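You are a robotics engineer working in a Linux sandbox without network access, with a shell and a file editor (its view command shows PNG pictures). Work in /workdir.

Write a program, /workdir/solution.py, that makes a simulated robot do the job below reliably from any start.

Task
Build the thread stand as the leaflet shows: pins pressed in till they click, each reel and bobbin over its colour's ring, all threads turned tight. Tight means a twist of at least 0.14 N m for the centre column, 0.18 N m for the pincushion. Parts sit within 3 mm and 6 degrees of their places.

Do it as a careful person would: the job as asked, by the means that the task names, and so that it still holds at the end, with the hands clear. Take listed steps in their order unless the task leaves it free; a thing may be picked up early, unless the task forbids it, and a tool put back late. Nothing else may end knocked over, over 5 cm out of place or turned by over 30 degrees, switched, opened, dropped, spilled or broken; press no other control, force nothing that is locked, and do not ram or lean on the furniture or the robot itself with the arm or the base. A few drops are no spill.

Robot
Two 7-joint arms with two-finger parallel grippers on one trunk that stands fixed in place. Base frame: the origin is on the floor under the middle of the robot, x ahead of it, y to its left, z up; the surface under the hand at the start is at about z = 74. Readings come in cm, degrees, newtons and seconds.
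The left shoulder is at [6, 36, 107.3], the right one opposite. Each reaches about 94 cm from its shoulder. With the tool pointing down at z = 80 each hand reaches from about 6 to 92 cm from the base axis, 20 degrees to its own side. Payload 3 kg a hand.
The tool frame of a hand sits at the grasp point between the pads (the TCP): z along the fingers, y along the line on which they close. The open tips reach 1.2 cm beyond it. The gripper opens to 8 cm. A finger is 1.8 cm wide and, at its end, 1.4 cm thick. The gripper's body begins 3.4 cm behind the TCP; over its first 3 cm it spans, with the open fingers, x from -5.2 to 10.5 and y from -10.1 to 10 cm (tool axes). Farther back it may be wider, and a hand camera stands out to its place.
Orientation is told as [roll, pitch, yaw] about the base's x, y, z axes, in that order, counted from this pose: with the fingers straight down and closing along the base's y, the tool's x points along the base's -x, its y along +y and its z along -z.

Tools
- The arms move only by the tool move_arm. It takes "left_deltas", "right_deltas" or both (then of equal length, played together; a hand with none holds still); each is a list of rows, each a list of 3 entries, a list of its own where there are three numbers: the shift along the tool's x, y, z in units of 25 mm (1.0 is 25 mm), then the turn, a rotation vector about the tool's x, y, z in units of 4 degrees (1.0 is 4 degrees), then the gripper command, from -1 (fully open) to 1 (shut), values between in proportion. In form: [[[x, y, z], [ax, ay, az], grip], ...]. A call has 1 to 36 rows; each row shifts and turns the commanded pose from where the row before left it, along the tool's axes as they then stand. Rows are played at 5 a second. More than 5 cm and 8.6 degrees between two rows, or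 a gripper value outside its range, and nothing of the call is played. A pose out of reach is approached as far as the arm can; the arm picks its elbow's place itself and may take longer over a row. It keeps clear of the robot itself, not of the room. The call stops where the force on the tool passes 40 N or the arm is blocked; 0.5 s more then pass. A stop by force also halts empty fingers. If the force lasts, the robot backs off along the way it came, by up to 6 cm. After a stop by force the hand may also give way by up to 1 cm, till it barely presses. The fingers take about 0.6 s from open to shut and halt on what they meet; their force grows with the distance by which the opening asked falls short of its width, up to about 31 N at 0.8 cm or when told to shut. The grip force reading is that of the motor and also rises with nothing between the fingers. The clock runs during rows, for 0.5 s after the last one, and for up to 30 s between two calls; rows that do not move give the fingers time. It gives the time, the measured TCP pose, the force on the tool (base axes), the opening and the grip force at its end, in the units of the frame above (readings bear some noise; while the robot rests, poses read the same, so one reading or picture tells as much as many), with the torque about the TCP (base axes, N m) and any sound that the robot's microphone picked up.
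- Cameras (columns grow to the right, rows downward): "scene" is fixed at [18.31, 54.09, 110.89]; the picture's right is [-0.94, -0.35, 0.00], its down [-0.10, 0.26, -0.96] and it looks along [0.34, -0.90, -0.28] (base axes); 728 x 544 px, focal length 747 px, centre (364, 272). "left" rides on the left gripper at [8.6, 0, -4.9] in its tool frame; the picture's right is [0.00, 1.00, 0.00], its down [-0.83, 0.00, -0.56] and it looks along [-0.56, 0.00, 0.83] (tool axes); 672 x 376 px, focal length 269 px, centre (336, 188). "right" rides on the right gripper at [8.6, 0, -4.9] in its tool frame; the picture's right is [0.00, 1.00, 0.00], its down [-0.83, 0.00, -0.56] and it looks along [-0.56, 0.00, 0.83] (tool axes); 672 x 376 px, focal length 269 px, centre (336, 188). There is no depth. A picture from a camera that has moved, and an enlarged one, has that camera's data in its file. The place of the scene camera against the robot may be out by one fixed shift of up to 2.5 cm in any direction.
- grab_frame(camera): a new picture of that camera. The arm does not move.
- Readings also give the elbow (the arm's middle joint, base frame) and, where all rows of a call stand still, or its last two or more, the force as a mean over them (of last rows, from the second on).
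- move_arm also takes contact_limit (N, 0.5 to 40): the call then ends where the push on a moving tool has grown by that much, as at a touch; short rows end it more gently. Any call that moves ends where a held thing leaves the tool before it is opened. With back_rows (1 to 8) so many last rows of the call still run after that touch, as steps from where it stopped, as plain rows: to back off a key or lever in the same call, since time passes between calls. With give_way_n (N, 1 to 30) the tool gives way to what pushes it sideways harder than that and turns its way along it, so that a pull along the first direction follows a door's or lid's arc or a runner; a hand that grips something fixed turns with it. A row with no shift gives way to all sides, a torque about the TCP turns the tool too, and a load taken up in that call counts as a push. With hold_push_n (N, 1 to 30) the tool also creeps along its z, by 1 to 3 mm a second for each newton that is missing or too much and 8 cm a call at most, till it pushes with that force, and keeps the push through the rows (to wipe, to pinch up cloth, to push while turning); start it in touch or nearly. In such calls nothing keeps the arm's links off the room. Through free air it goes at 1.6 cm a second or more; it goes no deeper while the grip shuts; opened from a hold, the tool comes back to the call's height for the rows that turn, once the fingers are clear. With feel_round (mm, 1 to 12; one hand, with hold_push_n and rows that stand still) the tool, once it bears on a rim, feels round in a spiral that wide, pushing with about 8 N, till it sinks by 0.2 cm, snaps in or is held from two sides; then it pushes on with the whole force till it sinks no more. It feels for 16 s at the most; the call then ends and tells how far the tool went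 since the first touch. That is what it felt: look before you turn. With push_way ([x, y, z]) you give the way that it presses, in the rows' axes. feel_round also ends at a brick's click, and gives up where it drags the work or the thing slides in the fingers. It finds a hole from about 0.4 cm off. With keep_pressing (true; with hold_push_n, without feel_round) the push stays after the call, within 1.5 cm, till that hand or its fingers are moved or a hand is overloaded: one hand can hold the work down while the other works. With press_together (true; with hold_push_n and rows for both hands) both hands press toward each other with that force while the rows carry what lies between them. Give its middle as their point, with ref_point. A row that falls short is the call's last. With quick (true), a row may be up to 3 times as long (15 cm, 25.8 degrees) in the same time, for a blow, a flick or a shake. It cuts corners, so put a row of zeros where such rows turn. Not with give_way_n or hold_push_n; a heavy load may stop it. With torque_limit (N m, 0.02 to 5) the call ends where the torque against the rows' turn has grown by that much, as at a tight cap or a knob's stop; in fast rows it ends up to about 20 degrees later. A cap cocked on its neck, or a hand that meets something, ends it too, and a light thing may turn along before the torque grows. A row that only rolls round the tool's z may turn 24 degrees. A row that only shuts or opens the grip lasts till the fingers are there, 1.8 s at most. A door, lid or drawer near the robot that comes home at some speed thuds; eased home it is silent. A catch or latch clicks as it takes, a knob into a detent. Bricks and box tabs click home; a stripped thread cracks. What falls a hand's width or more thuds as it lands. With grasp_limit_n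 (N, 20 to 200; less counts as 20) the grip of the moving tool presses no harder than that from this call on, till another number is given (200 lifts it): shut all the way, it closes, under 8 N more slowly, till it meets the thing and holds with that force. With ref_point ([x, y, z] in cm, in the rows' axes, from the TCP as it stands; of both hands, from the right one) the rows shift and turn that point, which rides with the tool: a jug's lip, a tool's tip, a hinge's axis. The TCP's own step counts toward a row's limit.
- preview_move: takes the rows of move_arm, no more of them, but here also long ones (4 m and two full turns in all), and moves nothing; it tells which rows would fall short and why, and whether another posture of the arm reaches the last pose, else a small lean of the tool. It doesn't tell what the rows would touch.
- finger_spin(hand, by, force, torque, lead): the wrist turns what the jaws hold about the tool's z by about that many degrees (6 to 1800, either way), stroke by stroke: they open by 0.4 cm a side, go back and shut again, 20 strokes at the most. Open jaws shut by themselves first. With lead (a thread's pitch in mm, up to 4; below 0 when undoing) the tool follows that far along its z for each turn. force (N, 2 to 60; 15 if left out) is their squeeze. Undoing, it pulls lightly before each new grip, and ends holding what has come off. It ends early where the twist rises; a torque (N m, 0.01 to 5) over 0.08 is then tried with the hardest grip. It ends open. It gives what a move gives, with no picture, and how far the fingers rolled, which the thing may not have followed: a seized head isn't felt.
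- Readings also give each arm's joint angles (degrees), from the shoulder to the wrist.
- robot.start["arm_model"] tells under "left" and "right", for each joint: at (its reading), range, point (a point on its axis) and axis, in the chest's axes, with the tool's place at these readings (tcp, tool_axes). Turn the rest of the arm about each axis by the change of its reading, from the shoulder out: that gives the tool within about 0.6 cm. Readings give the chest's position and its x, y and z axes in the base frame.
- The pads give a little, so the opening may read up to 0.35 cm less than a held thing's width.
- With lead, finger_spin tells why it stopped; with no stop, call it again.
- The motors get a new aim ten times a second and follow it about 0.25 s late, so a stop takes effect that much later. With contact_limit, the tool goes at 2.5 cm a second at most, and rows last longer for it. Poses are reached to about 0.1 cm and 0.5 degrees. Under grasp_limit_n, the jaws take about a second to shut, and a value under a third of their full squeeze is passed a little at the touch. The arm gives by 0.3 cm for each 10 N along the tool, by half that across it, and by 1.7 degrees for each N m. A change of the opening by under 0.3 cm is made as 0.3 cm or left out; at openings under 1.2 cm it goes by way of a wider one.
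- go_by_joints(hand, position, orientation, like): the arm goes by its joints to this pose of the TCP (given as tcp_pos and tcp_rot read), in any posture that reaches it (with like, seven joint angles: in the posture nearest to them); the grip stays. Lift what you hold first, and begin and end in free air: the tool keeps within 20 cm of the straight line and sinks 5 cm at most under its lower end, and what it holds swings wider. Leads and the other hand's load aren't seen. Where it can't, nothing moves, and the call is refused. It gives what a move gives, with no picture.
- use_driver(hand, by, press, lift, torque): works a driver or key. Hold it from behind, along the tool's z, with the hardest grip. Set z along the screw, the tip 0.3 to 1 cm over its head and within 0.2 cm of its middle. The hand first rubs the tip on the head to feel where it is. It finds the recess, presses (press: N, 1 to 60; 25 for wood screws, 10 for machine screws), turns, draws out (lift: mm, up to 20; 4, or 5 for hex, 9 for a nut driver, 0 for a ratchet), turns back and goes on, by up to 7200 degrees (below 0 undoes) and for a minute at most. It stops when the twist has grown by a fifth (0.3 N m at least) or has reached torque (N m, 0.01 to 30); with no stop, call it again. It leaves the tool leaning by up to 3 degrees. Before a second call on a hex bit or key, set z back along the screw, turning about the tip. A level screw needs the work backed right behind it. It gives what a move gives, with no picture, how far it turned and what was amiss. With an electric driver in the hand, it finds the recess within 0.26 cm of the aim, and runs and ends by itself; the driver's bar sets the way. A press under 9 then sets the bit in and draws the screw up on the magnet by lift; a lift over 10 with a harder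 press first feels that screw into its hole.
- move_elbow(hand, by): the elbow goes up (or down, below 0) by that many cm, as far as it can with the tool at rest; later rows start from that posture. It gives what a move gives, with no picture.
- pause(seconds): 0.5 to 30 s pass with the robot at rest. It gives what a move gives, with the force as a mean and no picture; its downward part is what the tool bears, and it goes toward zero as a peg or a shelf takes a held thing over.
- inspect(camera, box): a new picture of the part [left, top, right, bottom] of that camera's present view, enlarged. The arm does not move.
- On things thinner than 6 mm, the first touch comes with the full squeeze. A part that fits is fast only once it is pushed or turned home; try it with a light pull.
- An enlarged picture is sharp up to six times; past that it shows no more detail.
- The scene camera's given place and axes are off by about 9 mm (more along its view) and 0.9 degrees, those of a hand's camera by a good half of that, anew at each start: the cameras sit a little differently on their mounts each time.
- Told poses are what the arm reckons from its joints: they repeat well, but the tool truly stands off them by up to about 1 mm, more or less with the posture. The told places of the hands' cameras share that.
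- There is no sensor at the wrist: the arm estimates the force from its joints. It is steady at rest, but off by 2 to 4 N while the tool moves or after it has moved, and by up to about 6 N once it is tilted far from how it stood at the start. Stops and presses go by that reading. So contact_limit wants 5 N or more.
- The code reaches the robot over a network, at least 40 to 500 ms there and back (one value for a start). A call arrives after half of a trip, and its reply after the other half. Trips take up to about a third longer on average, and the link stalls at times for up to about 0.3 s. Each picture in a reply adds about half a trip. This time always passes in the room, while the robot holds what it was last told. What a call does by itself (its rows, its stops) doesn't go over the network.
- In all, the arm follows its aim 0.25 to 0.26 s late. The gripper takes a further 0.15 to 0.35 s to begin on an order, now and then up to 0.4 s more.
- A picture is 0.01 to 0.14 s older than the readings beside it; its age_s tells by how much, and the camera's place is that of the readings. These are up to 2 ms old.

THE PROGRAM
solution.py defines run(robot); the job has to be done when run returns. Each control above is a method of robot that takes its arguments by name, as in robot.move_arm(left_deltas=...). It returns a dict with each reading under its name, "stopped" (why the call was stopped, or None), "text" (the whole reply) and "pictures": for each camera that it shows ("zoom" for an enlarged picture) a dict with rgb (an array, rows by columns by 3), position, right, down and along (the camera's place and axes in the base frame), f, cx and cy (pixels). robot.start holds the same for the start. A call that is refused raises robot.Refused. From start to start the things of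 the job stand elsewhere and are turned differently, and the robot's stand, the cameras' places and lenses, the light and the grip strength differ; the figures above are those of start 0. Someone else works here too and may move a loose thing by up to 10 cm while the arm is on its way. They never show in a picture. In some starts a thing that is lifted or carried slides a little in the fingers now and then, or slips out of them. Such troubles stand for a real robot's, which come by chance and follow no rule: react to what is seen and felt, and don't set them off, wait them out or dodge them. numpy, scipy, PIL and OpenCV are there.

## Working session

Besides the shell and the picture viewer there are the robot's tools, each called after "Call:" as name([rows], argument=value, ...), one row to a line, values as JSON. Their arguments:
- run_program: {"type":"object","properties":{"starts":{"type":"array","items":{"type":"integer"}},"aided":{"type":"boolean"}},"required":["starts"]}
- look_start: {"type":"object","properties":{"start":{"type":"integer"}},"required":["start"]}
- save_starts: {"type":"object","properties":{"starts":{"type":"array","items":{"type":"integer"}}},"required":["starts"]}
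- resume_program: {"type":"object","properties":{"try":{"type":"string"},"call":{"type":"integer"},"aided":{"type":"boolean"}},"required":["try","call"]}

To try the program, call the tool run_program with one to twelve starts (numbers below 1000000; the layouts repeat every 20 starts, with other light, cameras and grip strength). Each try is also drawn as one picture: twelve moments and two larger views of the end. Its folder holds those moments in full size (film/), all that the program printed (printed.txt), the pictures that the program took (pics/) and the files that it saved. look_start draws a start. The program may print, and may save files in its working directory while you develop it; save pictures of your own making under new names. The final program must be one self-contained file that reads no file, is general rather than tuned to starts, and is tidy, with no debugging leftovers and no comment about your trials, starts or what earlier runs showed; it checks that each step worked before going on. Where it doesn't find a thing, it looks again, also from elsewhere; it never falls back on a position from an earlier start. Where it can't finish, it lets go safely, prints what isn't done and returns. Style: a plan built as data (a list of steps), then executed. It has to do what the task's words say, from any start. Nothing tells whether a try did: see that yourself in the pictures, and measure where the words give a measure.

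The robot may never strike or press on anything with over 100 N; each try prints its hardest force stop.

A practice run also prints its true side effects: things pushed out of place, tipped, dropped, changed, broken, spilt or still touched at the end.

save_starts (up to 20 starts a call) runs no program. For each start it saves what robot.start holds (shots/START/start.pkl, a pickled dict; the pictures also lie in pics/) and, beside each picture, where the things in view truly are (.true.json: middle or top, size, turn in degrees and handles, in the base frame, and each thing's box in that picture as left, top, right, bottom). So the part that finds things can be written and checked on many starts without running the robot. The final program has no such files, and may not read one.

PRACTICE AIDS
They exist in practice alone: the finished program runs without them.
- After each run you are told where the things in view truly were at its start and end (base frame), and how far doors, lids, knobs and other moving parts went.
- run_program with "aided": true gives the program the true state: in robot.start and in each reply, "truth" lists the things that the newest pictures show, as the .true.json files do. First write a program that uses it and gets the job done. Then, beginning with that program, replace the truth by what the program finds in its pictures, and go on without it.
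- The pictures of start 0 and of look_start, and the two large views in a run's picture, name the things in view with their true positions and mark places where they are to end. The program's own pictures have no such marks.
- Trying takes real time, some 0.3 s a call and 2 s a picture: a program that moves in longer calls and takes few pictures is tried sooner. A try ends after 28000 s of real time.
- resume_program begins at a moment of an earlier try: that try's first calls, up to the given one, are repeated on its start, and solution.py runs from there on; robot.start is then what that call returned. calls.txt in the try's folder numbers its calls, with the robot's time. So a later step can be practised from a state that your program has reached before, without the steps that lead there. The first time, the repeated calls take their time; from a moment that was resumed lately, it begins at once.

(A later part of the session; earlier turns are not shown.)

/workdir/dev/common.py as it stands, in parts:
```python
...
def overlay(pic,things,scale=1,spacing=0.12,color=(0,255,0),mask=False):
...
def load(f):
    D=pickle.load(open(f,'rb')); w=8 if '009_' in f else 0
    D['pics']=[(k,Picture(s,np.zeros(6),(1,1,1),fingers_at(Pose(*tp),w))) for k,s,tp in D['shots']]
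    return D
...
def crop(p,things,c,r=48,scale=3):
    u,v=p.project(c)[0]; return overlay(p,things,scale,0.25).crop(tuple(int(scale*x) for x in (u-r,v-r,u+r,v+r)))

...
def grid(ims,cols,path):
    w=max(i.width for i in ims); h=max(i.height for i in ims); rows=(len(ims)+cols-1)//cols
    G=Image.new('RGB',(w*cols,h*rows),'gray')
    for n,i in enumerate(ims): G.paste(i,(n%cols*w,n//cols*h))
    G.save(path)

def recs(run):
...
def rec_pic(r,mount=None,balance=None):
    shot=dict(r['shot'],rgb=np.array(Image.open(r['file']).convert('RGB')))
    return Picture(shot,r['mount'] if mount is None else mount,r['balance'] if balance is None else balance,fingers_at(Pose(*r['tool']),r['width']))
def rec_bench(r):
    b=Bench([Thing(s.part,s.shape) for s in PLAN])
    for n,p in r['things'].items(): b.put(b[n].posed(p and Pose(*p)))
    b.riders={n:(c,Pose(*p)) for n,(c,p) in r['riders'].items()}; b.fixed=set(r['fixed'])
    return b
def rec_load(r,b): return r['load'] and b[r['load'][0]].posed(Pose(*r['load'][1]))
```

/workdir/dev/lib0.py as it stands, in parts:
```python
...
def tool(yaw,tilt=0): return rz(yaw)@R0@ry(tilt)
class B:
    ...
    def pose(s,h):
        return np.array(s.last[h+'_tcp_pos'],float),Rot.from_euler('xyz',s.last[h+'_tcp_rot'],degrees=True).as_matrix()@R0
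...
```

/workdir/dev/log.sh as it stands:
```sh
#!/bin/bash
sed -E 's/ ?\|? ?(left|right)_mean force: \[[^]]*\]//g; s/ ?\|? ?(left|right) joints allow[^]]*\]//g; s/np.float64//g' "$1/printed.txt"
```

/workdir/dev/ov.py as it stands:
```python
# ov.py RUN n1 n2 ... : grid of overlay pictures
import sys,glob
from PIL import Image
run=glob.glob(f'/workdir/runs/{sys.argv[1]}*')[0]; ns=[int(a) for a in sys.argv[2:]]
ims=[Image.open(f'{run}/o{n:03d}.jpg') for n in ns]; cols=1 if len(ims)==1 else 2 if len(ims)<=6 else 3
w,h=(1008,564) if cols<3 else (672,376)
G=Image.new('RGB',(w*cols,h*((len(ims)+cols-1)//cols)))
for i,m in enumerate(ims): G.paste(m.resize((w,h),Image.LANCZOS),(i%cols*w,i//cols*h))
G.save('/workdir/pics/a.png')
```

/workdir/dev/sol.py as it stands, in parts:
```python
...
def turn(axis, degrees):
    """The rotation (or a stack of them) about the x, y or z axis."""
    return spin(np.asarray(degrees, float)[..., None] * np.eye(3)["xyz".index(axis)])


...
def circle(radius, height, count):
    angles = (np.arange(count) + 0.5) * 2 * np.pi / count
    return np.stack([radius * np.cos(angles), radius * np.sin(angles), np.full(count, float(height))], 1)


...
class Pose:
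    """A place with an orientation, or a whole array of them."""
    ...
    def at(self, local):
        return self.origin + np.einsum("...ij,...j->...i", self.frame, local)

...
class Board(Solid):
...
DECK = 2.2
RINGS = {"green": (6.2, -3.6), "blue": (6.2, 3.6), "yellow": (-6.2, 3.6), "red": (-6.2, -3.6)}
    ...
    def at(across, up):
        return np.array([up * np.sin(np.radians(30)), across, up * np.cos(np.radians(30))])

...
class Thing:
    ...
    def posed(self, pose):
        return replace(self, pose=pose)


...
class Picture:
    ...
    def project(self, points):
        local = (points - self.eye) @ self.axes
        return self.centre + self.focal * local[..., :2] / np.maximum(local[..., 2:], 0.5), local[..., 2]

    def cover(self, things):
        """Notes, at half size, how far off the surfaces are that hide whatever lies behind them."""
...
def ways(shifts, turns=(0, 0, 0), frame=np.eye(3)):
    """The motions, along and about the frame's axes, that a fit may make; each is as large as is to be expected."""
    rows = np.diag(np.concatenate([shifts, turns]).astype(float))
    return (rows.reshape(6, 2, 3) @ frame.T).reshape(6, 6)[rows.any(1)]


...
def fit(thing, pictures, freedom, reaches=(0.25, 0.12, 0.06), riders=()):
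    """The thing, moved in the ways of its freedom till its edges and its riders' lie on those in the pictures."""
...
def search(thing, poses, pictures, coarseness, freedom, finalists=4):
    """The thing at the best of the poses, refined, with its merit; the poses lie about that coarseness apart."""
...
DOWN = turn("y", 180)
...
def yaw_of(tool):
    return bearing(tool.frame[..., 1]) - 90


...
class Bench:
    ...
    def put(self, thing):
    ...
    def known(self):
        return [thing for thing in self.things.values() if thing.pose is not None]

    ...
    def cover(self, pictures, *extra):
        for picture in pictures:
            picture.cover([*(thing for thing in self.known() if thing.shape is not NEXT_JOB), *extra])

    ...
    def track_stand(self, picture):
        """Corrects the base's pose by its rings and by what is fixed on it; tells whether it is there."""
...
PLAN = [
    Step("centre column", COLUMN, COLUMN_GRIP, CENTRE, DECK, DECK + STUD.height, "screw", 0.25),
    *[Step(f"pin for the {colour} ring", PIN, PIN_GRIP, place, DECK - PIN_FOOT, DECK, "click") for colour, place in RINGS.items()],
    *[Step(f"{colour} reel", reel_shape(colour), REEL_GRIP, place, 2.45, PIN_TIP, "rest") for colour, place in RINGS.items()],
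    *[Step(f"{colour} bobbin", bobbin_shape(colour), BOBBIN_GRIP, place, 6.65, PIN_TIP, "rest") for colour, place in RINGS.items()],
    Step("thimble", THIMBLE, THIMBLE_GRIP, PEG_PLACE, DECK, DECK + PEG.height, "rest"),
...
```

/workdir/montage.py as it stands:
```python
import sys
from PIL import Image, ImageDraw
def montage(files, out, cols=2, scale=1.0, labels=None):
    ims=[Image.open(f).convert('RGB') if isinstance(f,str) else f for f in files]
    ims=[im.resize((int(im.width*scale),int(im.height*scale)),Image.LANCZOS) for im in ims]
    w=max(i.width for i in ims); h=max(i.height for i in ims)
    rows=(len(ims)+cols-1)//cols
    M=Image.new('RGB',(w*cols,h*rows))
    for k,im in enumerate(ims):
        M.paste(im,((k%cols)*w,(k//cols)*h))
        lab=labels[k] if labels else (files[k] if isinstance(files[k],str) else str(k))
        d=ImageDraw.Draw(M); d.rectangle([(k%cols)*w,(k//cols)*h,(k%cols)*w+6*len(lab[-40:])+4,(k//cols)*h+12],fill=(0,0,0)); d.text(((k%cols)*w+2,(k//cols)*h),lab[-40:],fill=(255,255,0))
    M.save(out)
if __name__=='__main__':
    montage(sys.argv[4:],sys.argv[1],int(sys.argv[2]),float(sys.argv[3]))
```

```bash
cd /workdir && dev/log.sh runs/015_start23 | sed -n '/=== button dish/,/=== pincushion/p' | cut -c1-200 | head -60; dev/log.sh runs/015_start23 | sed -n '/=== pin for the green/,/=== pin for the blue/p' | grep -v pause | cut -c1-135 | head -70
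```

```text
=== button dish call 306 wall 640
   next_move button dish right cost 2.2 yaw 70 tilt 0 roll 0 direct 
  307 t837 r move_a36  [63.53 -48.13 79.84] [0.2 -0.3 70.0] F[1 0 0] w2.17 J[-27 33 14 118 -14 31 -72] 
  308 t838 r move_a1  [63.51 -48.13 79.85] [0.2 -0.3 70.0] F[1 0 0] w2.17 J[-27 33 14 118 -14 31 -72] 
  309 picture pick/new
   refit button dish True [59.20 -46.56 74.00] ax[0.00 -0.00 1.00] [0.89 0.81 0.92] 
  310 t840 r move_a3  [63.51 -48.13 79.85] [0.2 -0.3 70.0] F[1 0 0] w2.17 J[-27 33 14 118 -14 31 -72] 
  311 t842 r move_a9 {'contact_limit': 10} [63.55 -48.09 75.89] [0.2 -0.3 70.0] F[0 0 1] w2.17 J[-25 38 12 116 -16 27 -71] 
  312 t844 r move_a3  [63.55 -48.09 75.90] [0.2 -0.3 69.9] F[0 0 2] w0.19 J[-25 38 12 116 -16 27 -71] 
  313 t846 r move_a3  [63.55 -48.09 75.90] [0.2 -0.3 70.0] F[0 -0 1] w2.20 J[-25 38 12 116 -16 27 -71] 
button dish: the fingers missed the button dish
   next_move button dish right cost 2.2 yaw 100 tilt -0 roll 0 direct 
  314 t850 r move_a13  [63.74 -45.77 79.93] [0.0 -0.1 99.9] F[1 -0 -1] w2.20 J[-30 34 20 118 -21 32 -95] 
  315 picture pick/new
   refit button dish True [59.39 -46.24 74.00] ax[0.00 -0.00 1.00] [0.89 0.49 0.92] 
  316 t852 r move_a3  [63.88 -45.46 79.96] [0.0 -0.1 99.9] F[1 -1 -1] w2.20 J[-30 34 20 118 -21 32 -95] 
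  317 t854 r move_a9 {'contact_limit': 10} [63.90 -45.47 75.93] [0.0 -0.1 99.9] F[-0 -1 1] w2.20 J[-28 39 18 116 -24 28 -93] 
  318 t856 r move_a3  [63.90 -45.47 75.92] [0.0 -0.1 99.9] F[0 -1 0] w0.15 J[-28 39 18 116 -24 28 -93] 
  319 t858 r move_a3  [63.90 -45.47 75.92] [0.0 -0.1 99.9] F[0 -1 0] w2.24 J[-28 39 18 116 -24 28 -93] 
button dish: the fingers missed the button dish
   next_move button dish right cost 2.2 yaw 40 tilt 0 roll 0 direct 
  320 t862 r move_a17  [62.37 -49.82 79.96] [0.3 -0.4 39.9] F[1 -1 -1] w2.24 J[-23 31 8 120 -8 30 -48] 
  321 picture pick/new
   refit button dish True [59.40 -46.20 74.00] ax[0.00 -0.00 1.00] [0.86 0.93 0.92] 
  322 t864 r move_a3  [62.35 -49.79 79.93] [0.3 -0.4 39.9] F[0 -1 -1] w2.24 J[-23 31 8 120 -8 29 -48] 
  323 t867 r move_a9 {'contact_limit': 10} [62.34 -49.74 75.92] [0.3 -0.4 39.9] F[-0 1 1] w2.24 J[-22 37 7 118 -9 26 -48] 
  324 t869 r move_a3  [62.34 -49.74 75.91] [0.3 -0.4 39.9] F[-0 1 1] w0.15 J[-22 37 7 118 -9 26 -48] 
  325 t870 r move_a3  [62.34 -49.75 75.92] [0.3 -0.4 39.9] F[-0 1 1] w2.24 J[-22 37 7 118 -9 26 -48] 
button dish: the fingers missed the button dish
   next_move button dish right cost 2.2 yaw -30 tilt 0 roll 0 direct 
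  326 t875 r move_a18  [57.12 -50.19 79.94] [0.2 0.0 -30.0] F[2 -1 1] w2.24 J[-9 26 -6 130 7 24 10] 
  327 picture pick/new
   refit button dish True [59.42 -46.26 74.00] ax[0.00 -0.00 1.00] [0.88 0.99 0.92] 
  328 t877 r move_a3  [57.13 -50.24 79.95] [0.2 0.0 -30.0] F[1 -2 0] w2.24 J[-9 26 -6 130 7 24 10] 
  329 t880 r move_a9 {'contact_limit': 10} [57.05 -50.25 75.95] [0.2 0.0 -30.0] F[0 -0 -0] w2.24 J[-10 32 -5 129 8 20 9] 
  330 t882 r move_a3  [57.05 -50.25 75.96] [0.2 0.0 -30.0] F[0 -0 0] w0.34 J[-10 31 -5 129 8 20 9] 
   pick button dish held [-0.05 4.60 1.98] ax[-0.00 0.00 -1.00] (5s)
  331 t888 r move_a25  [64.55 -33.43 89.52] [0.5 -0.1 -19.4] F[0 -0 -1] w0.34 J[3 20 -1 120 1 40 21] 
  332 picture line_up/engage
   load [-0.11  4.48  1.98] 0.6356742759568397 [-0.11  4.49  1.98] [-0.    0.01 -1.  ] 0.6629968431452504
   measure_load [-0.11 4.48 1.98] ax[-0.00 0.00 -1.00] [0.70 0.87 0.74] 
   track_stand True [66.13 -28.96 74.01] 160.4 [0.10 0.07] [0.38 0.31] [0.00 0.00] [0.00 0.00] [0.00 0.00] [0.00 0.00] [0.00 0.00] [0.00 0.00] 
  333 t892 r move_a4  [64.53 -33.22 88.88] [0.5 -0.1 -19.4] F[0 0 0] w0.34 J[4 21 -1 120 1 39 21] 
  334 t893 r move_a3  [64.53 -33.22 88.88] [0.5 -0.1 -19.4] F[0 0 0] w0.34 J[4 21 -1 120 1 39 21] 
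  335 t894 r move_a3  [64.53 -33.22 88.88] [0.5 -0.1 -19.4] F[0 0 0] w0.34 J[4 21 -1 120 1 39 21] 
  336 t895 r move_a3  [64.56 -33.09 88.87] [0.5 -0.1 -19.4] F[0 0 0] w0.34 J[4 21 -1 120 1 39 21] 
  337 t898 r move_a13 {'contact_limit': 7} [64.56 -33.13 86.73] [0.5 -0.1 -19.4] F[1 -0 1] w0.34 J[4 23 -1 120 1 37 21] 
   lower True above 0.09 lead 1.70 gap 0.10 
  338 t900 r move_a3  [64.56 -33.13 86.74] [0.5 -0.1 -19.4] F[1 -0 2] w2.17 J[4 23 -1 120 1 37 21] 
  339 t902 r move_a6  [64.55 -33.14 90.24] [0.5 -0.1 -19.4] F[0 -0 0] w2.17 J[4 19 -1 120 1 41 21] 
  340 picture is_seated/attempt
   track_stand True [66.12 -28.95 74.01] 160.4 [0.00 0.00] [0.30 0.24] [0.00 0.00] [0.00 0.00] [0.00 0.00] [0.00 0.00] [0.00 0.00] [0.00 0.00] 
seated? Match(edges=(0.8835996444939967), colour=(0.9696041306234755), shown=(0.8519313304721028)) [ 0.05  0.08 -0.04]
=== pincushion call 340 wall 685
=== pin for the green ring call 62 wall 219
   next_move pin for the green ring right cost 1.8 yaw 70 tilt 0 roll 0 direct 
   63 t311 r move_a22  [64.37 -16.45 85.16] [-0.1 0.0 70.1] F[-0 1 1] w1.79 J[12 29 7 113 -6 38 -48] 
   64 picture pick/new
   refit pin for the green ring True [64.44 -16.35 74.50] ax[0.00 -0.00 1.00] [0.81 1.00 1.00] 
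   65 t313 r move_a3  [64.40 -16.29 85.16] [-0.1 0.0 70.1] F[-1 0 1] w1.79 J[12 29 7 113 -6 38 -48] 
   66 t315 r move_a9 {'contact_limit': 10} [64.36 -16.37 81.16] [-0.1 0.0 70.1] F[-0 -1 2] w1.79 J[12 34 6 112 -6 34 -47] 
   67 t317 r move_a3  [64.43 -16.29 81.16] [-0.1 0.0 70.1] F[-0 -1 2] w0.49 J[12 34 6 112 -6 34 -47] 
   pick pin for the green ring held [0.05 -0.00 6.66] ax[-0.00 -0.00 -1.00] (7s)
   68 t320 r move_a12  [61.45 -23.46 84.08] [0.1 -0.1 90.6] F[0 1 0] w0.49 J[2 25 11 123 -8 33 -72] 
   69 picture line_up/engage
   load [-0.05  0.02  6.66] 0.6947672309922306 [-1.12  0.03  7.33] [ 0.36  0.01 -0.93] 0.6784646148566864
   measure_load [-0.05 0.02 6.66] ax[-0.00 -0.00 -1.00] [0.69 1.00 0.82] 
   track_stand True [66.11 -28.99 74.01] 160.2 [0.24 0.17] [0.36 0.30] [0.54 0.50] [0.00 0.00] 
   70 t322 r move_a4  [61.53 -23.57 83.37] [0.1 -0.1 90.6] F[1 1 -0] w0.49 J[2 26 10 123 -8 32 -72] 
   71 t324 r move_a11 {'contact_limit': 7} [61.55 -23.57 82.82] [0.1 -0.2 90.6] F[0 0 -1] w0.49 J[2 26 10 123 -8 32 -72] stopped in row
   lower False above 1.04 lead 1.10 gap 0.00 
   73 t327 r move_a5  [61.46 -23.62 84.04] [0.1 -0.1 90.6] F[-0 -0 -1] w0.49 J[2 25 11 123 -8 33 -73] 
   74 picture line_up/engage
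   load [-0.06  0.01  6.66] 0.7542722050351959 [-0.76 -0.02  7.12] [ 0.28  0.01 -0.96] 0.7367186674432882
   measure_load [-0.06 0.01 6.66] ax[-0.00 -0.00 -1.00] [0.75 1.00 0.80] 
   track_stand True [66.12 -28.99 74.01] 160.3 [0.25 0.18] [0.34 0.29] [0.45 0.44] [0.00 0.00] 
   75 t330 r move_a4  [61.44 -23.55 83.35] [-0.1 0.3 90.6] F[1 -1 1] w0.49 J[2 26 10 123 -9 32 -72] 
   76 t331 r move_a3  [61.44 -23.54 83.36] [-0.1 0.3 90.6] F[1 -1 1] w0.49 J[2 26 10 123 -9 32 -72] 
   77 t332 r move_a3  [61.47 -23.63 83.33] [-0.1 0.3 90.6] F[1 0 1] w0.49 J[2 26 10 123 -9 32 -72] 
   78 t334 r move_a3  [61.47 -23.63 83.33] [-0.1 0.3 90.6] F[1 0 1] w0.49 J[2 26 10 123 -9 32 -72] 
   79 t335 r move_a3  [61.47 -23.63 83.33] [-0.1 0.3 90.6] F[1 0 1] w0.49 J[2 26 10 123 -9 32 -72] 
   80 t336 r move_a3  [61.47 -23.63 83.33] [-0.1 0.3 90.6] F[1 0 1] w0.49 J[2 26 10 123 -9 32 -72] 
   81 t337 r move_a3  [61.60 -23.53 83.34] [-0.1 0.3 90.6] F[1 0 1] w0.49 J[2 26 10 123 -9 32 -72] 
   82 t339 r move_a10 {'contact_limit': 7} [61.62 -23.53 82.81] [-0.1 0.3 90.6] F[2 0 0] w0.49 J[2 26 10 123 -9 32 -72] stopped in row 
   lower False above 1.04 lead 1.10 gap 0.00 (3s)
   84 t342 r move_a3  [61.63 -23.54 83.38] [-0.1 0.3 90.6] F[1 0 -2] w0.49 J[2 26 10 123 -9 32 -72] 
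   85 t343 r move_a3  [61.62 -23.31 83.36] [-0.6 0.0 90.6] F[2 -0 -1] w0.49 J[2 26 10 123 -9 31 -72] 
   86 t344 r move_a3  [61.54 -23.38 83.35] [-0.6 0.0 90.6] F[2 -1 -0] w0.49 J[2 26 10 123 -9 31 -72] 
   87 t345 r move_a3  [61.62 -23.37 83.36] [-0.6 0.0 90.6] F[1 -1 -1] w0.49 J[2 26 10 123 -9 31 -72] 
   88 t347 r move_a10 {'contact_limit': 7} [61.69 -23.35 82.81] [-0.6 0.0 90.6] F[1 -1 -0] w0.49 J[2 26 10 123 -9 31 -72] stopped in ro
   lower False above 1.05 lead 1.10 gap 0.00 
   90 t350 r move_a3  [61.59 -23.39 83.33] [-0.6 0.0 90.6] F[0 -0 -1] w0.49 J[2 26 10 123 -9 31 -72] 
   91 t351 r move_a3  [61.48 -23.82 83.34] [0.1 -0.2 90.6] F[1 1 1] w0.49 J[1 26 11 123 -8 32 -72] 
   92 t352 r move_a3  [61.61 -23.75 83.34] [0.1 -0.2 90.6] F[0 0 0] w0.49 J[1 26 11 123 -8 32 -72] 
   93 t354 r move_a10 {'contact_limit': 7} [61.65 -23.76 82.79] [0.1 -0.2 90.6] F[0 -0 0] w0.49 J[2 26 10 123 -9 32 -72] stopped in row
   lower False above 1.02 lead 1.10 gap 0.00 
   95 t357 r move_a3  [61.66 -23.75 83.35] [0.1 -0.2 90.6] F[0 1 -2] w0.49 J[1 26 11 123 -8 32 -72] 
   96 t358 r move_a3  [61.39 -23.59 83.34] [0.1 -0.1 90.6] F[1 1 -1] w0.49 J[2 26 11 123 -8 32 -72] 
   97 t360 r move_a10 {'contact_limit': 7} [61.41 -23.60 82.81] [0.1 -0.2 90.6] F[0 1 0] w0.49 J[2 26 11 123 -9 31 -72] stopped in row 
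   lower False above 1.04 lead 1.10 gap 0.00 
   99 t362 r move_a3  [61.41 -23.61 83.34] [0.1 -0.2 90.6] F[-1 0 -1] w0.49 J[1 26 11 123 -8 32 -72] 
  100 t364 r move_a3  [61.79 -23.52 83.36] [-0.1 0.3 90.6] F[-2 1 -0] w0.49 J[2 26 10 122 -9 32 -72] 
  101 t365 r move_a10 {'contact_limit': 7} [61.77 -23.52 82.79] [-0.1 0.3 90.6] F[-1 0 0] w0.49 J[2 27 10 122 -9 32 -71] stopped in row
   lower False above 1.02 lead 1.10 gap 0.00 
  103 t368 r move_a3  [61.73 -23.56 83.34] [-0.2 0.3 90.6] F[0 -0 -0] w0.49 J[2 26 10 123 -9 32 -72] 
  104 t369 r move_a3  [61.60 -23.18 83.37] [-0.1 0.3 90.6] F[-0 -1 1] w0.49 J[2 26 10 123 -9 32 -71] 
  105 t371 r move_a11 {'contact_limit': 7} [61.62 -23.18 82.77] [-0.1 0.3 90.6] F[-0 -0 1] w0.49 J[2 27 10 122 -9 32 -71] stopped in ro
   lower False above 1.00 lead 1.10 gap 0.00 
  107 t374 r move_a3  [61.65 -23.15 83.41] [-0.1 0.3 90.6] F[0 -2 0] w0.49 J[2 26 11 123 -9 32 -71] 
  108 t375 r move_a4  [61.57 -23.97 83.37] [-0.3 -0.4 90.6] F[-1 -0 2] w0.49 J[1 26 11 123 -8 31 -73] 
  109 t377 r move_a11 {'contact_limit': 7} [61.63 -23.95 82.80] [-0.3 -0.4 90.6] F[-2 0 4] w0.49 J[1 26 11 123 -9 31 -72] stopped in ro
   lower False above 1.03 lead 1.10 gap 0.00 (3s)
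  111 t380 r move_a5  [61.60 -23.95 84.29] [-0.3 -0.4 90.6] F[-1 -1 0] w0.49 J[0 24 11 124 -8 32 -73] 
pin for the green ring: the pin for the green ring doesn't go in
  112 t382 r move_a8  [61.41 -23.60 84.02] [-0.1 0.3 90.6] F[0 -2 -0] w0.49 J[1 25 11 123 -9 33 -72] 
  113 picture line_up/engage
   load [0.02 0.03 6.66] 0.7841468176542807 [-0.31  0.03  6.73] [ 0.18  0.   -0.98] 0.7245908146327795
   measure_load [0.02 0.03 6.66] ax[-0.00 -0.00 -1.00] [0.78 1.00 0.82] 
   track_stand True [66.11 -28.98 74.01] 160.3 [0.25 0.18] [0.36 0.30] [0.48 0.47] [0.00 0.00] 
  114 t385 r move_a4  [61.51 -23.55 83.36] [-0.1 0.3 90.6] F[1 -1 0] w0.49 J[2 26 11 123 -9 32 -71] 
  115 t386 r move_a3  [61.46 -23.45 83.39] [-0.1 0.3 90.6] F[1 -1 0] w0.49 J[2 26 11 123 -9 32 -71] 
  116 t388 r move_a3  [61.46 -23.45 83.38] [-0.1 0.3 90.6] F[1 -1 0] w0.49 J[2 26 11 123 -9 32 -71] 
  117 t389 r move_a3  [61.51 -23.55 83.37] [-0.1 0.3 90.6] F[0 -1 0] w0.49 J[2 26 11 123 -9 32 -71] 
  118 t391 r move_a11 {'contact_limit': 7} [61.53 -23.54 82.81] [-0.1 0.3 90.6] F[1 0 1] w0.49 J[2 26 10 123 -10 31 -71] stopped in row
```

```bash
cd /workdir && cat > dev/touch.py <<'EOF'
import sys,re; sys.path.insert(0,'/workdir/dev')
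from common import *
np.set_printoptions(precision=2,suppress=True)
for run in sys.argv[1:]:
    step=None
    for l in open(glob.glob(f'/workdir/runs/{run}*')[0]+'/printed.txt'):
        V=[np.array(v.split(),float) for v in re.findall(r'\[([-\d\. ]+)\]',l)]
        if l.startswith('=== '):
            step=next((s for s in PLAN if l.startswith('=== '+s.part)),None); base=None
        elif re.match(r'\s+\d+ t\d+ ',l): tool=Pose(V[0],Rotation.from_euler('xyz',V[1],degrees=True).as_matrix()@DOWN)
        elif 'measure_load' in l: load=V[0]
        elif 'track_stand' in l: base=Pose(V[0],turn('z',float(re.search(r'\] (-?[\d\.]+) ',l).group(1))))
        if step and base and step.finish!='rest' and ('   lower' in l or 'snap' in l):
            d=turn('z',-yaw_of(tool))@(tool.at(load)-base.at((*step.place,step.height)))
            print(run,step.part[-12:],'SNAP ' if 'snap' in l else l.split()[1],d,'load',load[:2])
EOF
python dev/touch.py 015_start21 015_start23
```

```text
015_start21 entre column True [ 0.03 -0.01  0.47] load [-0.01 -0.03]
015_start21 e green ring False [ 0.03 -0.03  1.02] load [-0.14 -0.01]
015_start21 e green ring True [ 0.02 -0.    0.48] load [-0.03  0.02]
015_start21 e green ring SNAP  [ 0.25 -0.05 -0.07] load [-0.03  0.02]
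015_start21 he blue ring False [-0.09 -0.04  1.  ] load [-0.04  0.03]
015_start21 he blue ring False [-0.1  -0.    1.01] load [-0.07  0.01]
015_start21 he blue ring True [0.11 0.01 0.56] load [-0.07  0.01]
015_start21 he blue ring SNAP  [ 0.11 -0.15 -0.07] load [-0.07  0.01]
015_start21  yellow ring False [-0.04  0.01  0.99] load [-0.05  0.04]
015_start21  yellow ring True [-0.03  0.01  0.47] load [-0.07  0.02]
015_start21  yellow ring SNAP  [-0.06 -0.08 -0.05] load [-0.07  0.02]
015_start21 the red ring True [-0.01 -0.    0.5 ] load [0.04 0.  ]
015_start21 the red ring SNAP  [ 0.18 -0.04 -0.05] load [0.04 0.  ]
015_start21 pincushion False [0.06 0.   1.22] load [ 0.23 -0.05]
015_start21 pincushion False [0.01 0.04 1.2 ] load [ 0.2  -0.06]
015_start21 pincushion False [ 0.27 -0.06  1.2 ] load [ 0.2  -0.06]
015_start21 pincushion False [-0.11  0.01  1.21] load [ 0.2  -0.06]
015_start21 pincushion False [0.06 0.14 1.21] load [ 0.2  -0.06]
015_start21 pincushion False [ 0.06 -0.2   1.22] load [ 0.2  -0.06]
015_start21 pincushion False [0.46 0.02 1.21] load [ 0.2  -0.06]
015_start21 pincushion True [-0.35 -0.02  0.52] load [ 0.2  -0.06]
015_start23 entre column True [-0.01  0.04  0.48] load [0.02 0.05]
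015_start23 e green ring False [-0.08  0.05  1.04] load [-0.05  0.02]
015_start23 e green ring False [ 0.   -0.13  1.04] load [-0.06  0.01]
015_start23 e green ring False [ 0.15 -0.17  1.05] load [-0.06  0.01]
015_start23 e green ring False [-0.18 -0.14  1.02] load [-0.06  0.01]
015_start23 e green ring False [-0.03  0.11  1.04] load [-0.06  0.01]
015_start23 e green ring False [ 0.01 -0.29  1.02] load [-0.06  0.01]
015_start23 e green ring False [ 0.34 -0.14  1.  ] load [-0.06  0.01]
015_start23 e green ring False [-0.33 -0.15  1.03] load [-0.06  0.01]
015_start23 e green ring False [-0.09 -0.02  1.03] load [0.02 0.03]
015_start23 e green ring False [-0.03 -0.    1.01] load [-0.05  0.05]
015_start23 e green ring True [0.23 0.03 0.56] load [-0.05  0.05]
015_start23 e green ring SNAP  [ 0.28 -0.14 -0.04] load [-0.05  0.05]
015_start23 he blue ring True [0.03 0.   0.54] load [-0.1  -0.02]
015_start23 he blue ring SNAP  [-0.2  -0.01 -0.06] load [-0.1  -0.02]
015_start23  yellow ring True [-0.01 -0.02  0.6 ] load [0.1 0. ]
015_start23  yellow ring SNAP  [-0.02 -0.14 -0.04] load [0.1 0. ]
015_start23 the red ring True [ 0.04 -0.02  0.53] load [ 0.04 -0.04]
015_start23 the red ring SNAP  [ 0.26  0.06 -0.05] load [ 0.04 -0.04]
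015_start23 pincushion False [-0.04  0.05  1.2 ] load [-0.01 -0.05]
015_start23 pincushion False [0.   0.   1.19] load [-0.05 -0.03]
015_start23 pincushion False [0.19 0.05 1.2 ] load [-0.05 -0.03]
015_start23 pincushion False [-0.23  0.02  1.2 ] load [-0.05 -0.03]
015_start23 pincushion False [0.   0.21 1.19] load [-0.05 -0.03]
015_start23 pincushion False [-0.04 -0.17  1.19] load [-0.05 -0.03]
015_start23 pincushion False [0.41 0.01 1.19] load [-0.05 -0.03]
015_start23 pincushion False [-0.4  -0.01  1.22] load [-0.05 -0.03]
015_start23 pincushion True [-0.21 -0.02  0.52] load [-0.1  -0.01]
```

```bash
cd /workdir && dev/log.sh runs/015_start21 | sed -n '/=== pincushion/,$p' | grep -v pause | cut -c1-150 | head -16; python dev/ov.py 015_start21 $(dev/log.sh runs/015_start21 | sed -n '/=== button dish/,$p' | grep picture | awk '{print $1}' | tail -6)
```

```text
=== pincushion call 293 wall 647
   next_move pincushion right cost 1.4 yaw 0 tilt 0 roll 0 direct 
  294 t848 r move_a21  [68.68 -53.71 81.21] [0.2 0.1 0.2] F[0 -0 -0] w5.44 J[-21 38 6 103 -6 39 -13] 
  295 picture pick/new
   refit pincushion True [68.50 -53.76 74.00] ax[0.00 0.00 1.00] [0.81 1.00 1.00] 
  296 t850 r move_a3  [68.65 -53.80 81.24] [0.2 0.1 0.2] F[0 0 -0] w5.44 J[-21 38 6 103 -5 39 -13] 
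  297 t853 r move_a9 {'contact_limit': 10} [68.61 -53.77 77.23] [0.2 0.1 0.2] F[0 0 1] w5.44 J[-21 43 5 102 -6 35 -12] 
  298 t855 r move_a3  [68.61 -53.76 77.24] [0.2 0.1 0.2] F[1 0 1] w4.07 J[-21 43 5 102 -6 35 -12] 
   pick pincushion held [0.11 0.00 3.24] ax[0.00 0.00 -1.00] (6s)
  299 t862 r move_a28  [66.31 -25.87 90.92] [0.1 0.1 0.7] F[1 1 -1] w4.07 J[-2 23 12 113 -6 44 13] 
  300 picture line_up/engage
   load [ 0.23 -0.05  3.24] 0.6852156675968153 [-0.04 -0.02  3.3 ] [ 0.05 -0.   -1.  ] 0.6842222687661292
   measure_load [0.23 -0.05 3.24] ax[0.00 0.00 -1.00] [0.69 1.00 0.84] 
   track_stand True [66.21 -25.86 74.04] 30.2 [0.01 0.00] [0.03 0.02] [0.00 0.00] [0.00 0.00] [0.00 0.00] [0.11 0.19] [0.00 0.00] [0.00 0.00] 
  301 t865 r move_a4  [66.55 -25.86 90.21] [0.1 0.1 0.6] F[0 2 0] w4.07 J[-1 24 12 113 -6 44 13] 
  302 t866 r move_a3  [66.47 -25.84 90.20] [0.1 0.1 0.7] F[1 1 0] w4.07 J[-1 24 12 113 -6 44 13] 
```

View /workdir/pics/a.png

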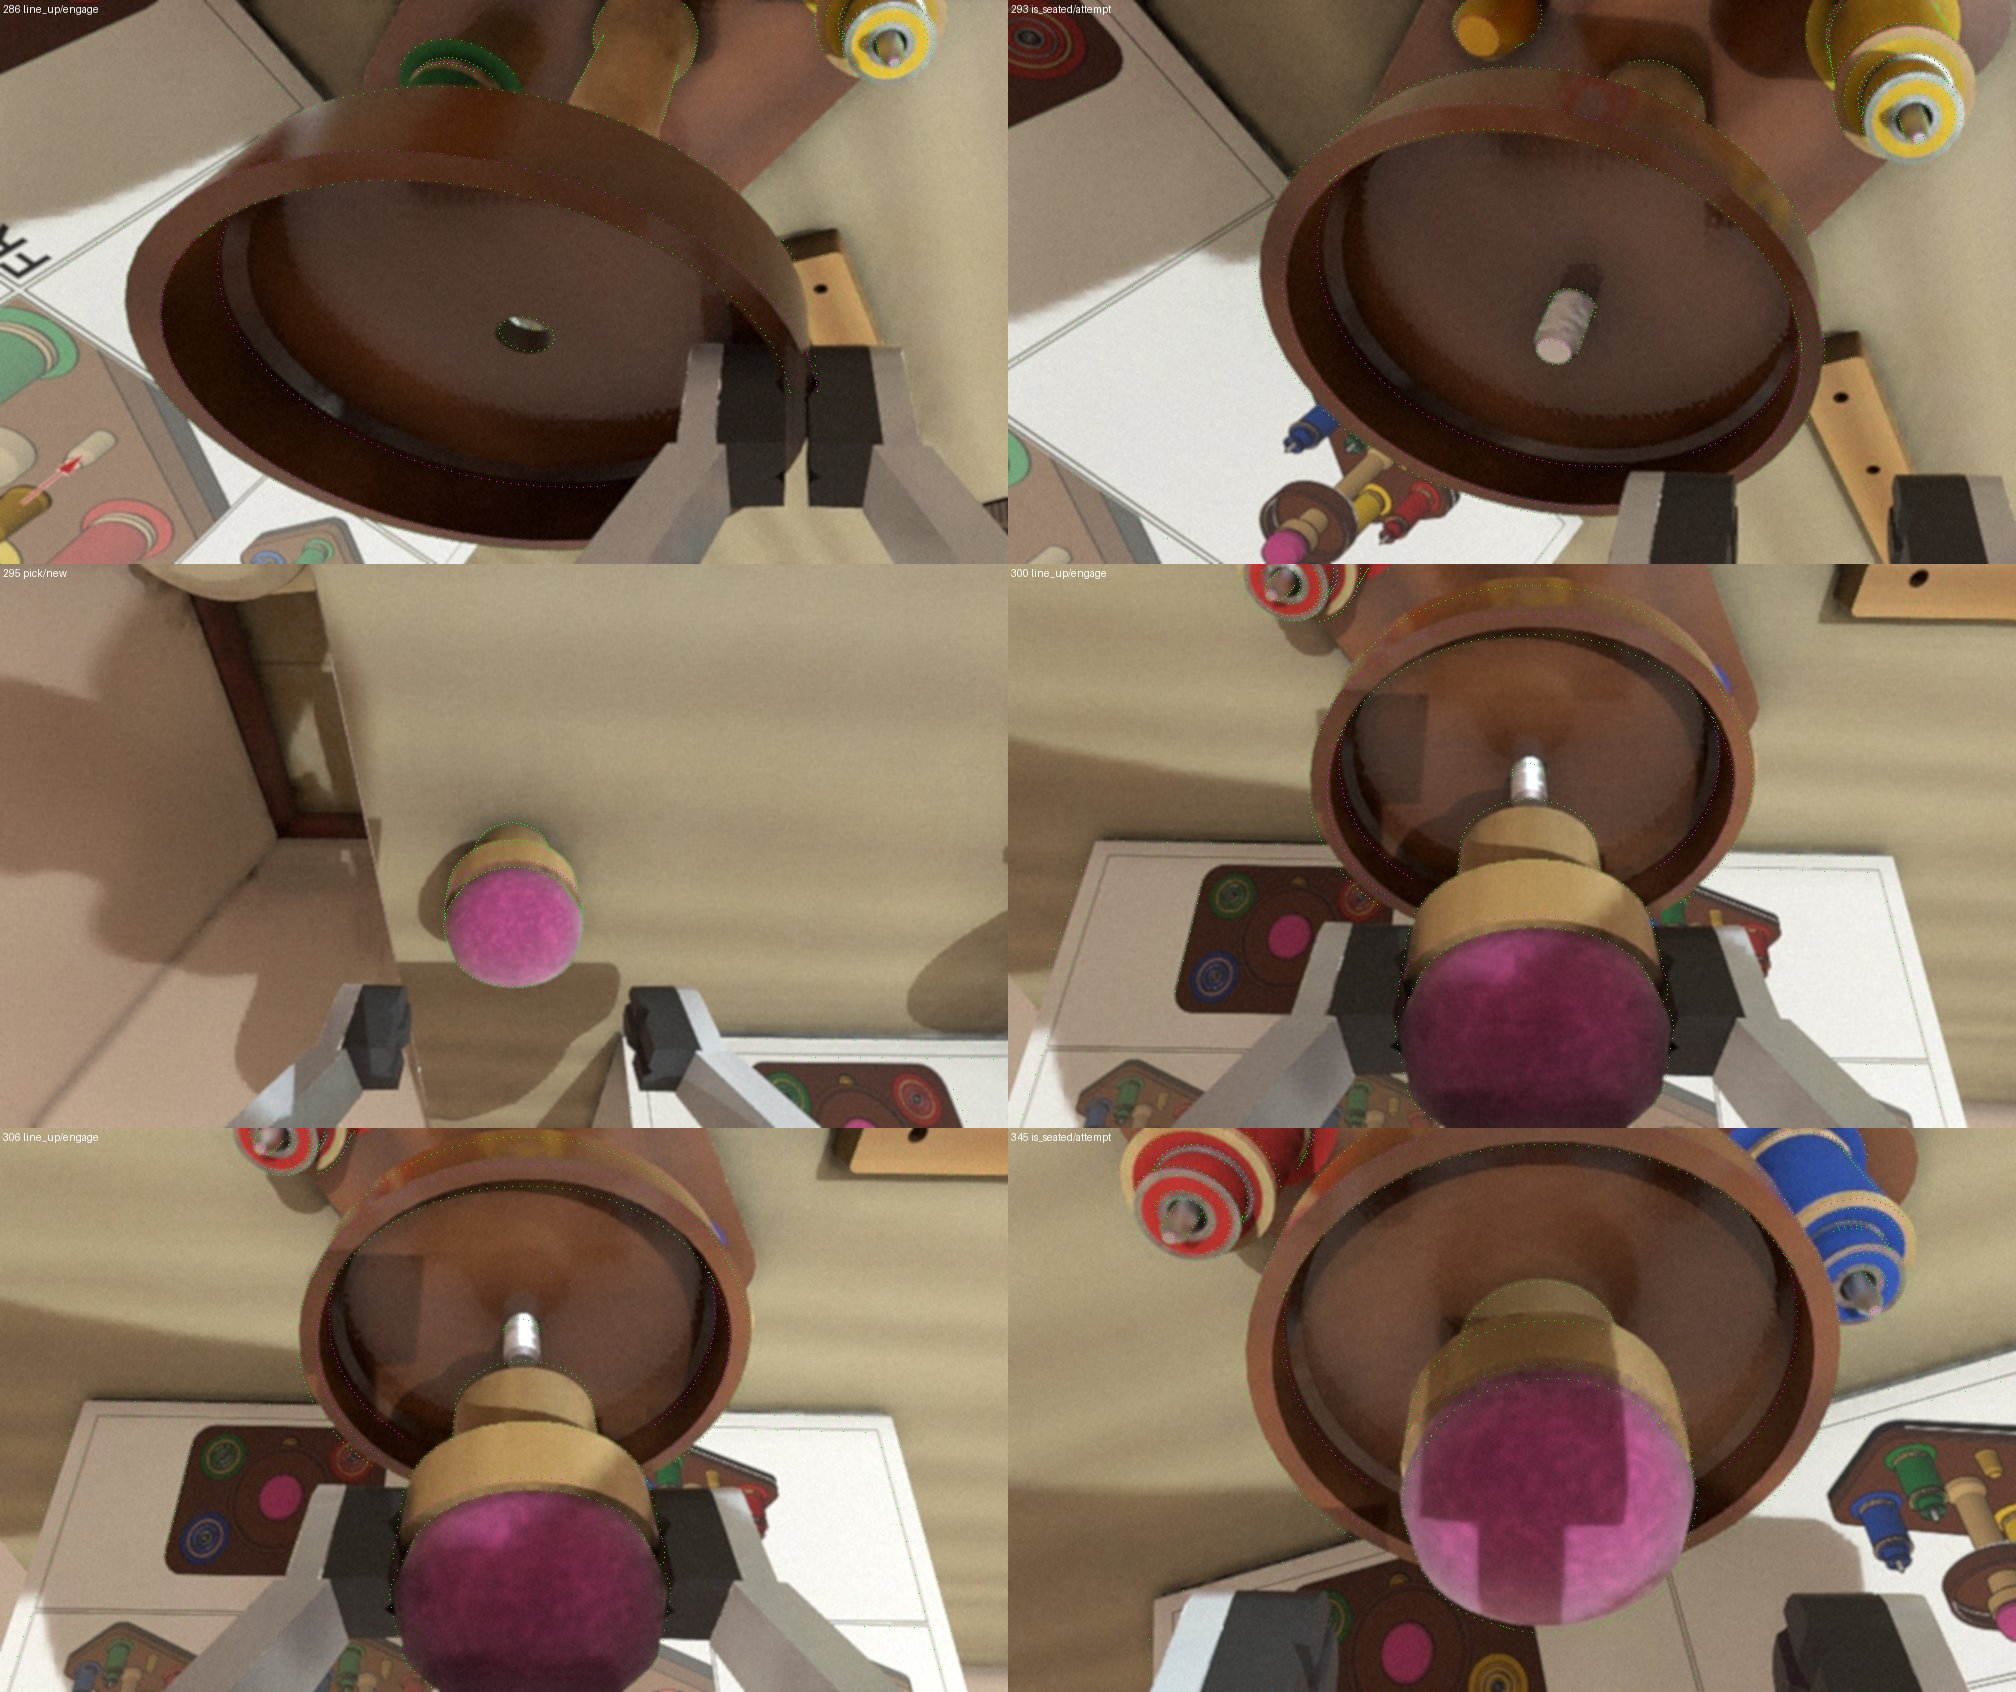

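```bash
cd /workdir && cat > dev/z.py <<'EOF'
# z.py RUN n... : enlarged crops round the load's foot with overlays
import sys; sys.path.insert(0,'/workdir/dev')
from common import *
R=recs(sys.argv[1]); ims=[]
for n in map(int,sys.argv[2:]):
    r=R[n]; p=rec_pic(r); b=rec_bench(R[min(k for k in R if k>n)]); ld=rec_load(R[n],b)
    held=ld.posed(Pose(*r['tool'])@ld.pose); b.cover([p],held)
    held=fit(held,[p],ways((0.2,0.2,0),frame=Pose(*r['tool']).frame),(0.3,0.15,0.08,0.05))
    b.put(rec_bench(r)['base']); b.track_stand(p)
    u,v=p.project(held.pose.origin)[0]; k=3
    im=overlay(p,[held]+[t for t in b.known() if t.name!=ld.name],k,0.08); d=ImageDraw.Draw(im)
    for pl in RINGS.values():
        for q in (p.project(b['base'].pose.at(circle(0.27,DECK,24)+(*pl,0)))[0]+0.5)*k: d.point(list(q),fill=(255,255,0))
    ims.append(im.crop(tuple(int(k*x) for x in (u-150,v-130,u+150,v+130))))
grid(ims,2,'/workdir/pics/a.png')
EOF
python dev/z.py 015_start23 69 74 113 141
```

```text
(no output)
```

```bash
cd /workdir && dev/log.sh runs/015_start23 | grep -E "picture|calibrate" | sed -n '12,32p'
```

```text
   calibrate_camera right [0.38 -0.20 0.05 0.06 0.19 -0.39] [1.03 1.00 1.01] base [66.13 -28.94 74.01] 160.5 (11s)
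   29 picture look_at/calibrate_camera
   31 picture look_at/calibrate_camera
   33 picture look_at/calibrate_camera
   calibrate_camera left [-0.02 0.19 -1.07 -0.03 -0.12 0.05] [0.99 1.00 1.01] base [66.20 -28.94 74.01] 160.6 (9s)
   37 picture pick/new
   42 picture line_up/engage
   48 picture pick/new
   53 picture line_up/engage
   62 picture is_seated/attempt
   64 picture pick/new
   69 picture line_up/engage
   74 picture line_up/engage
  113 picture line_up/engage
  121 picture line_up/engage
  134 picture is_seated/attempt
  136 picture pick/new
  141 picture line_up/engage
  149 picture is_seated/attempt
  151 picture pick/new
  156 picture line_up/engage
```

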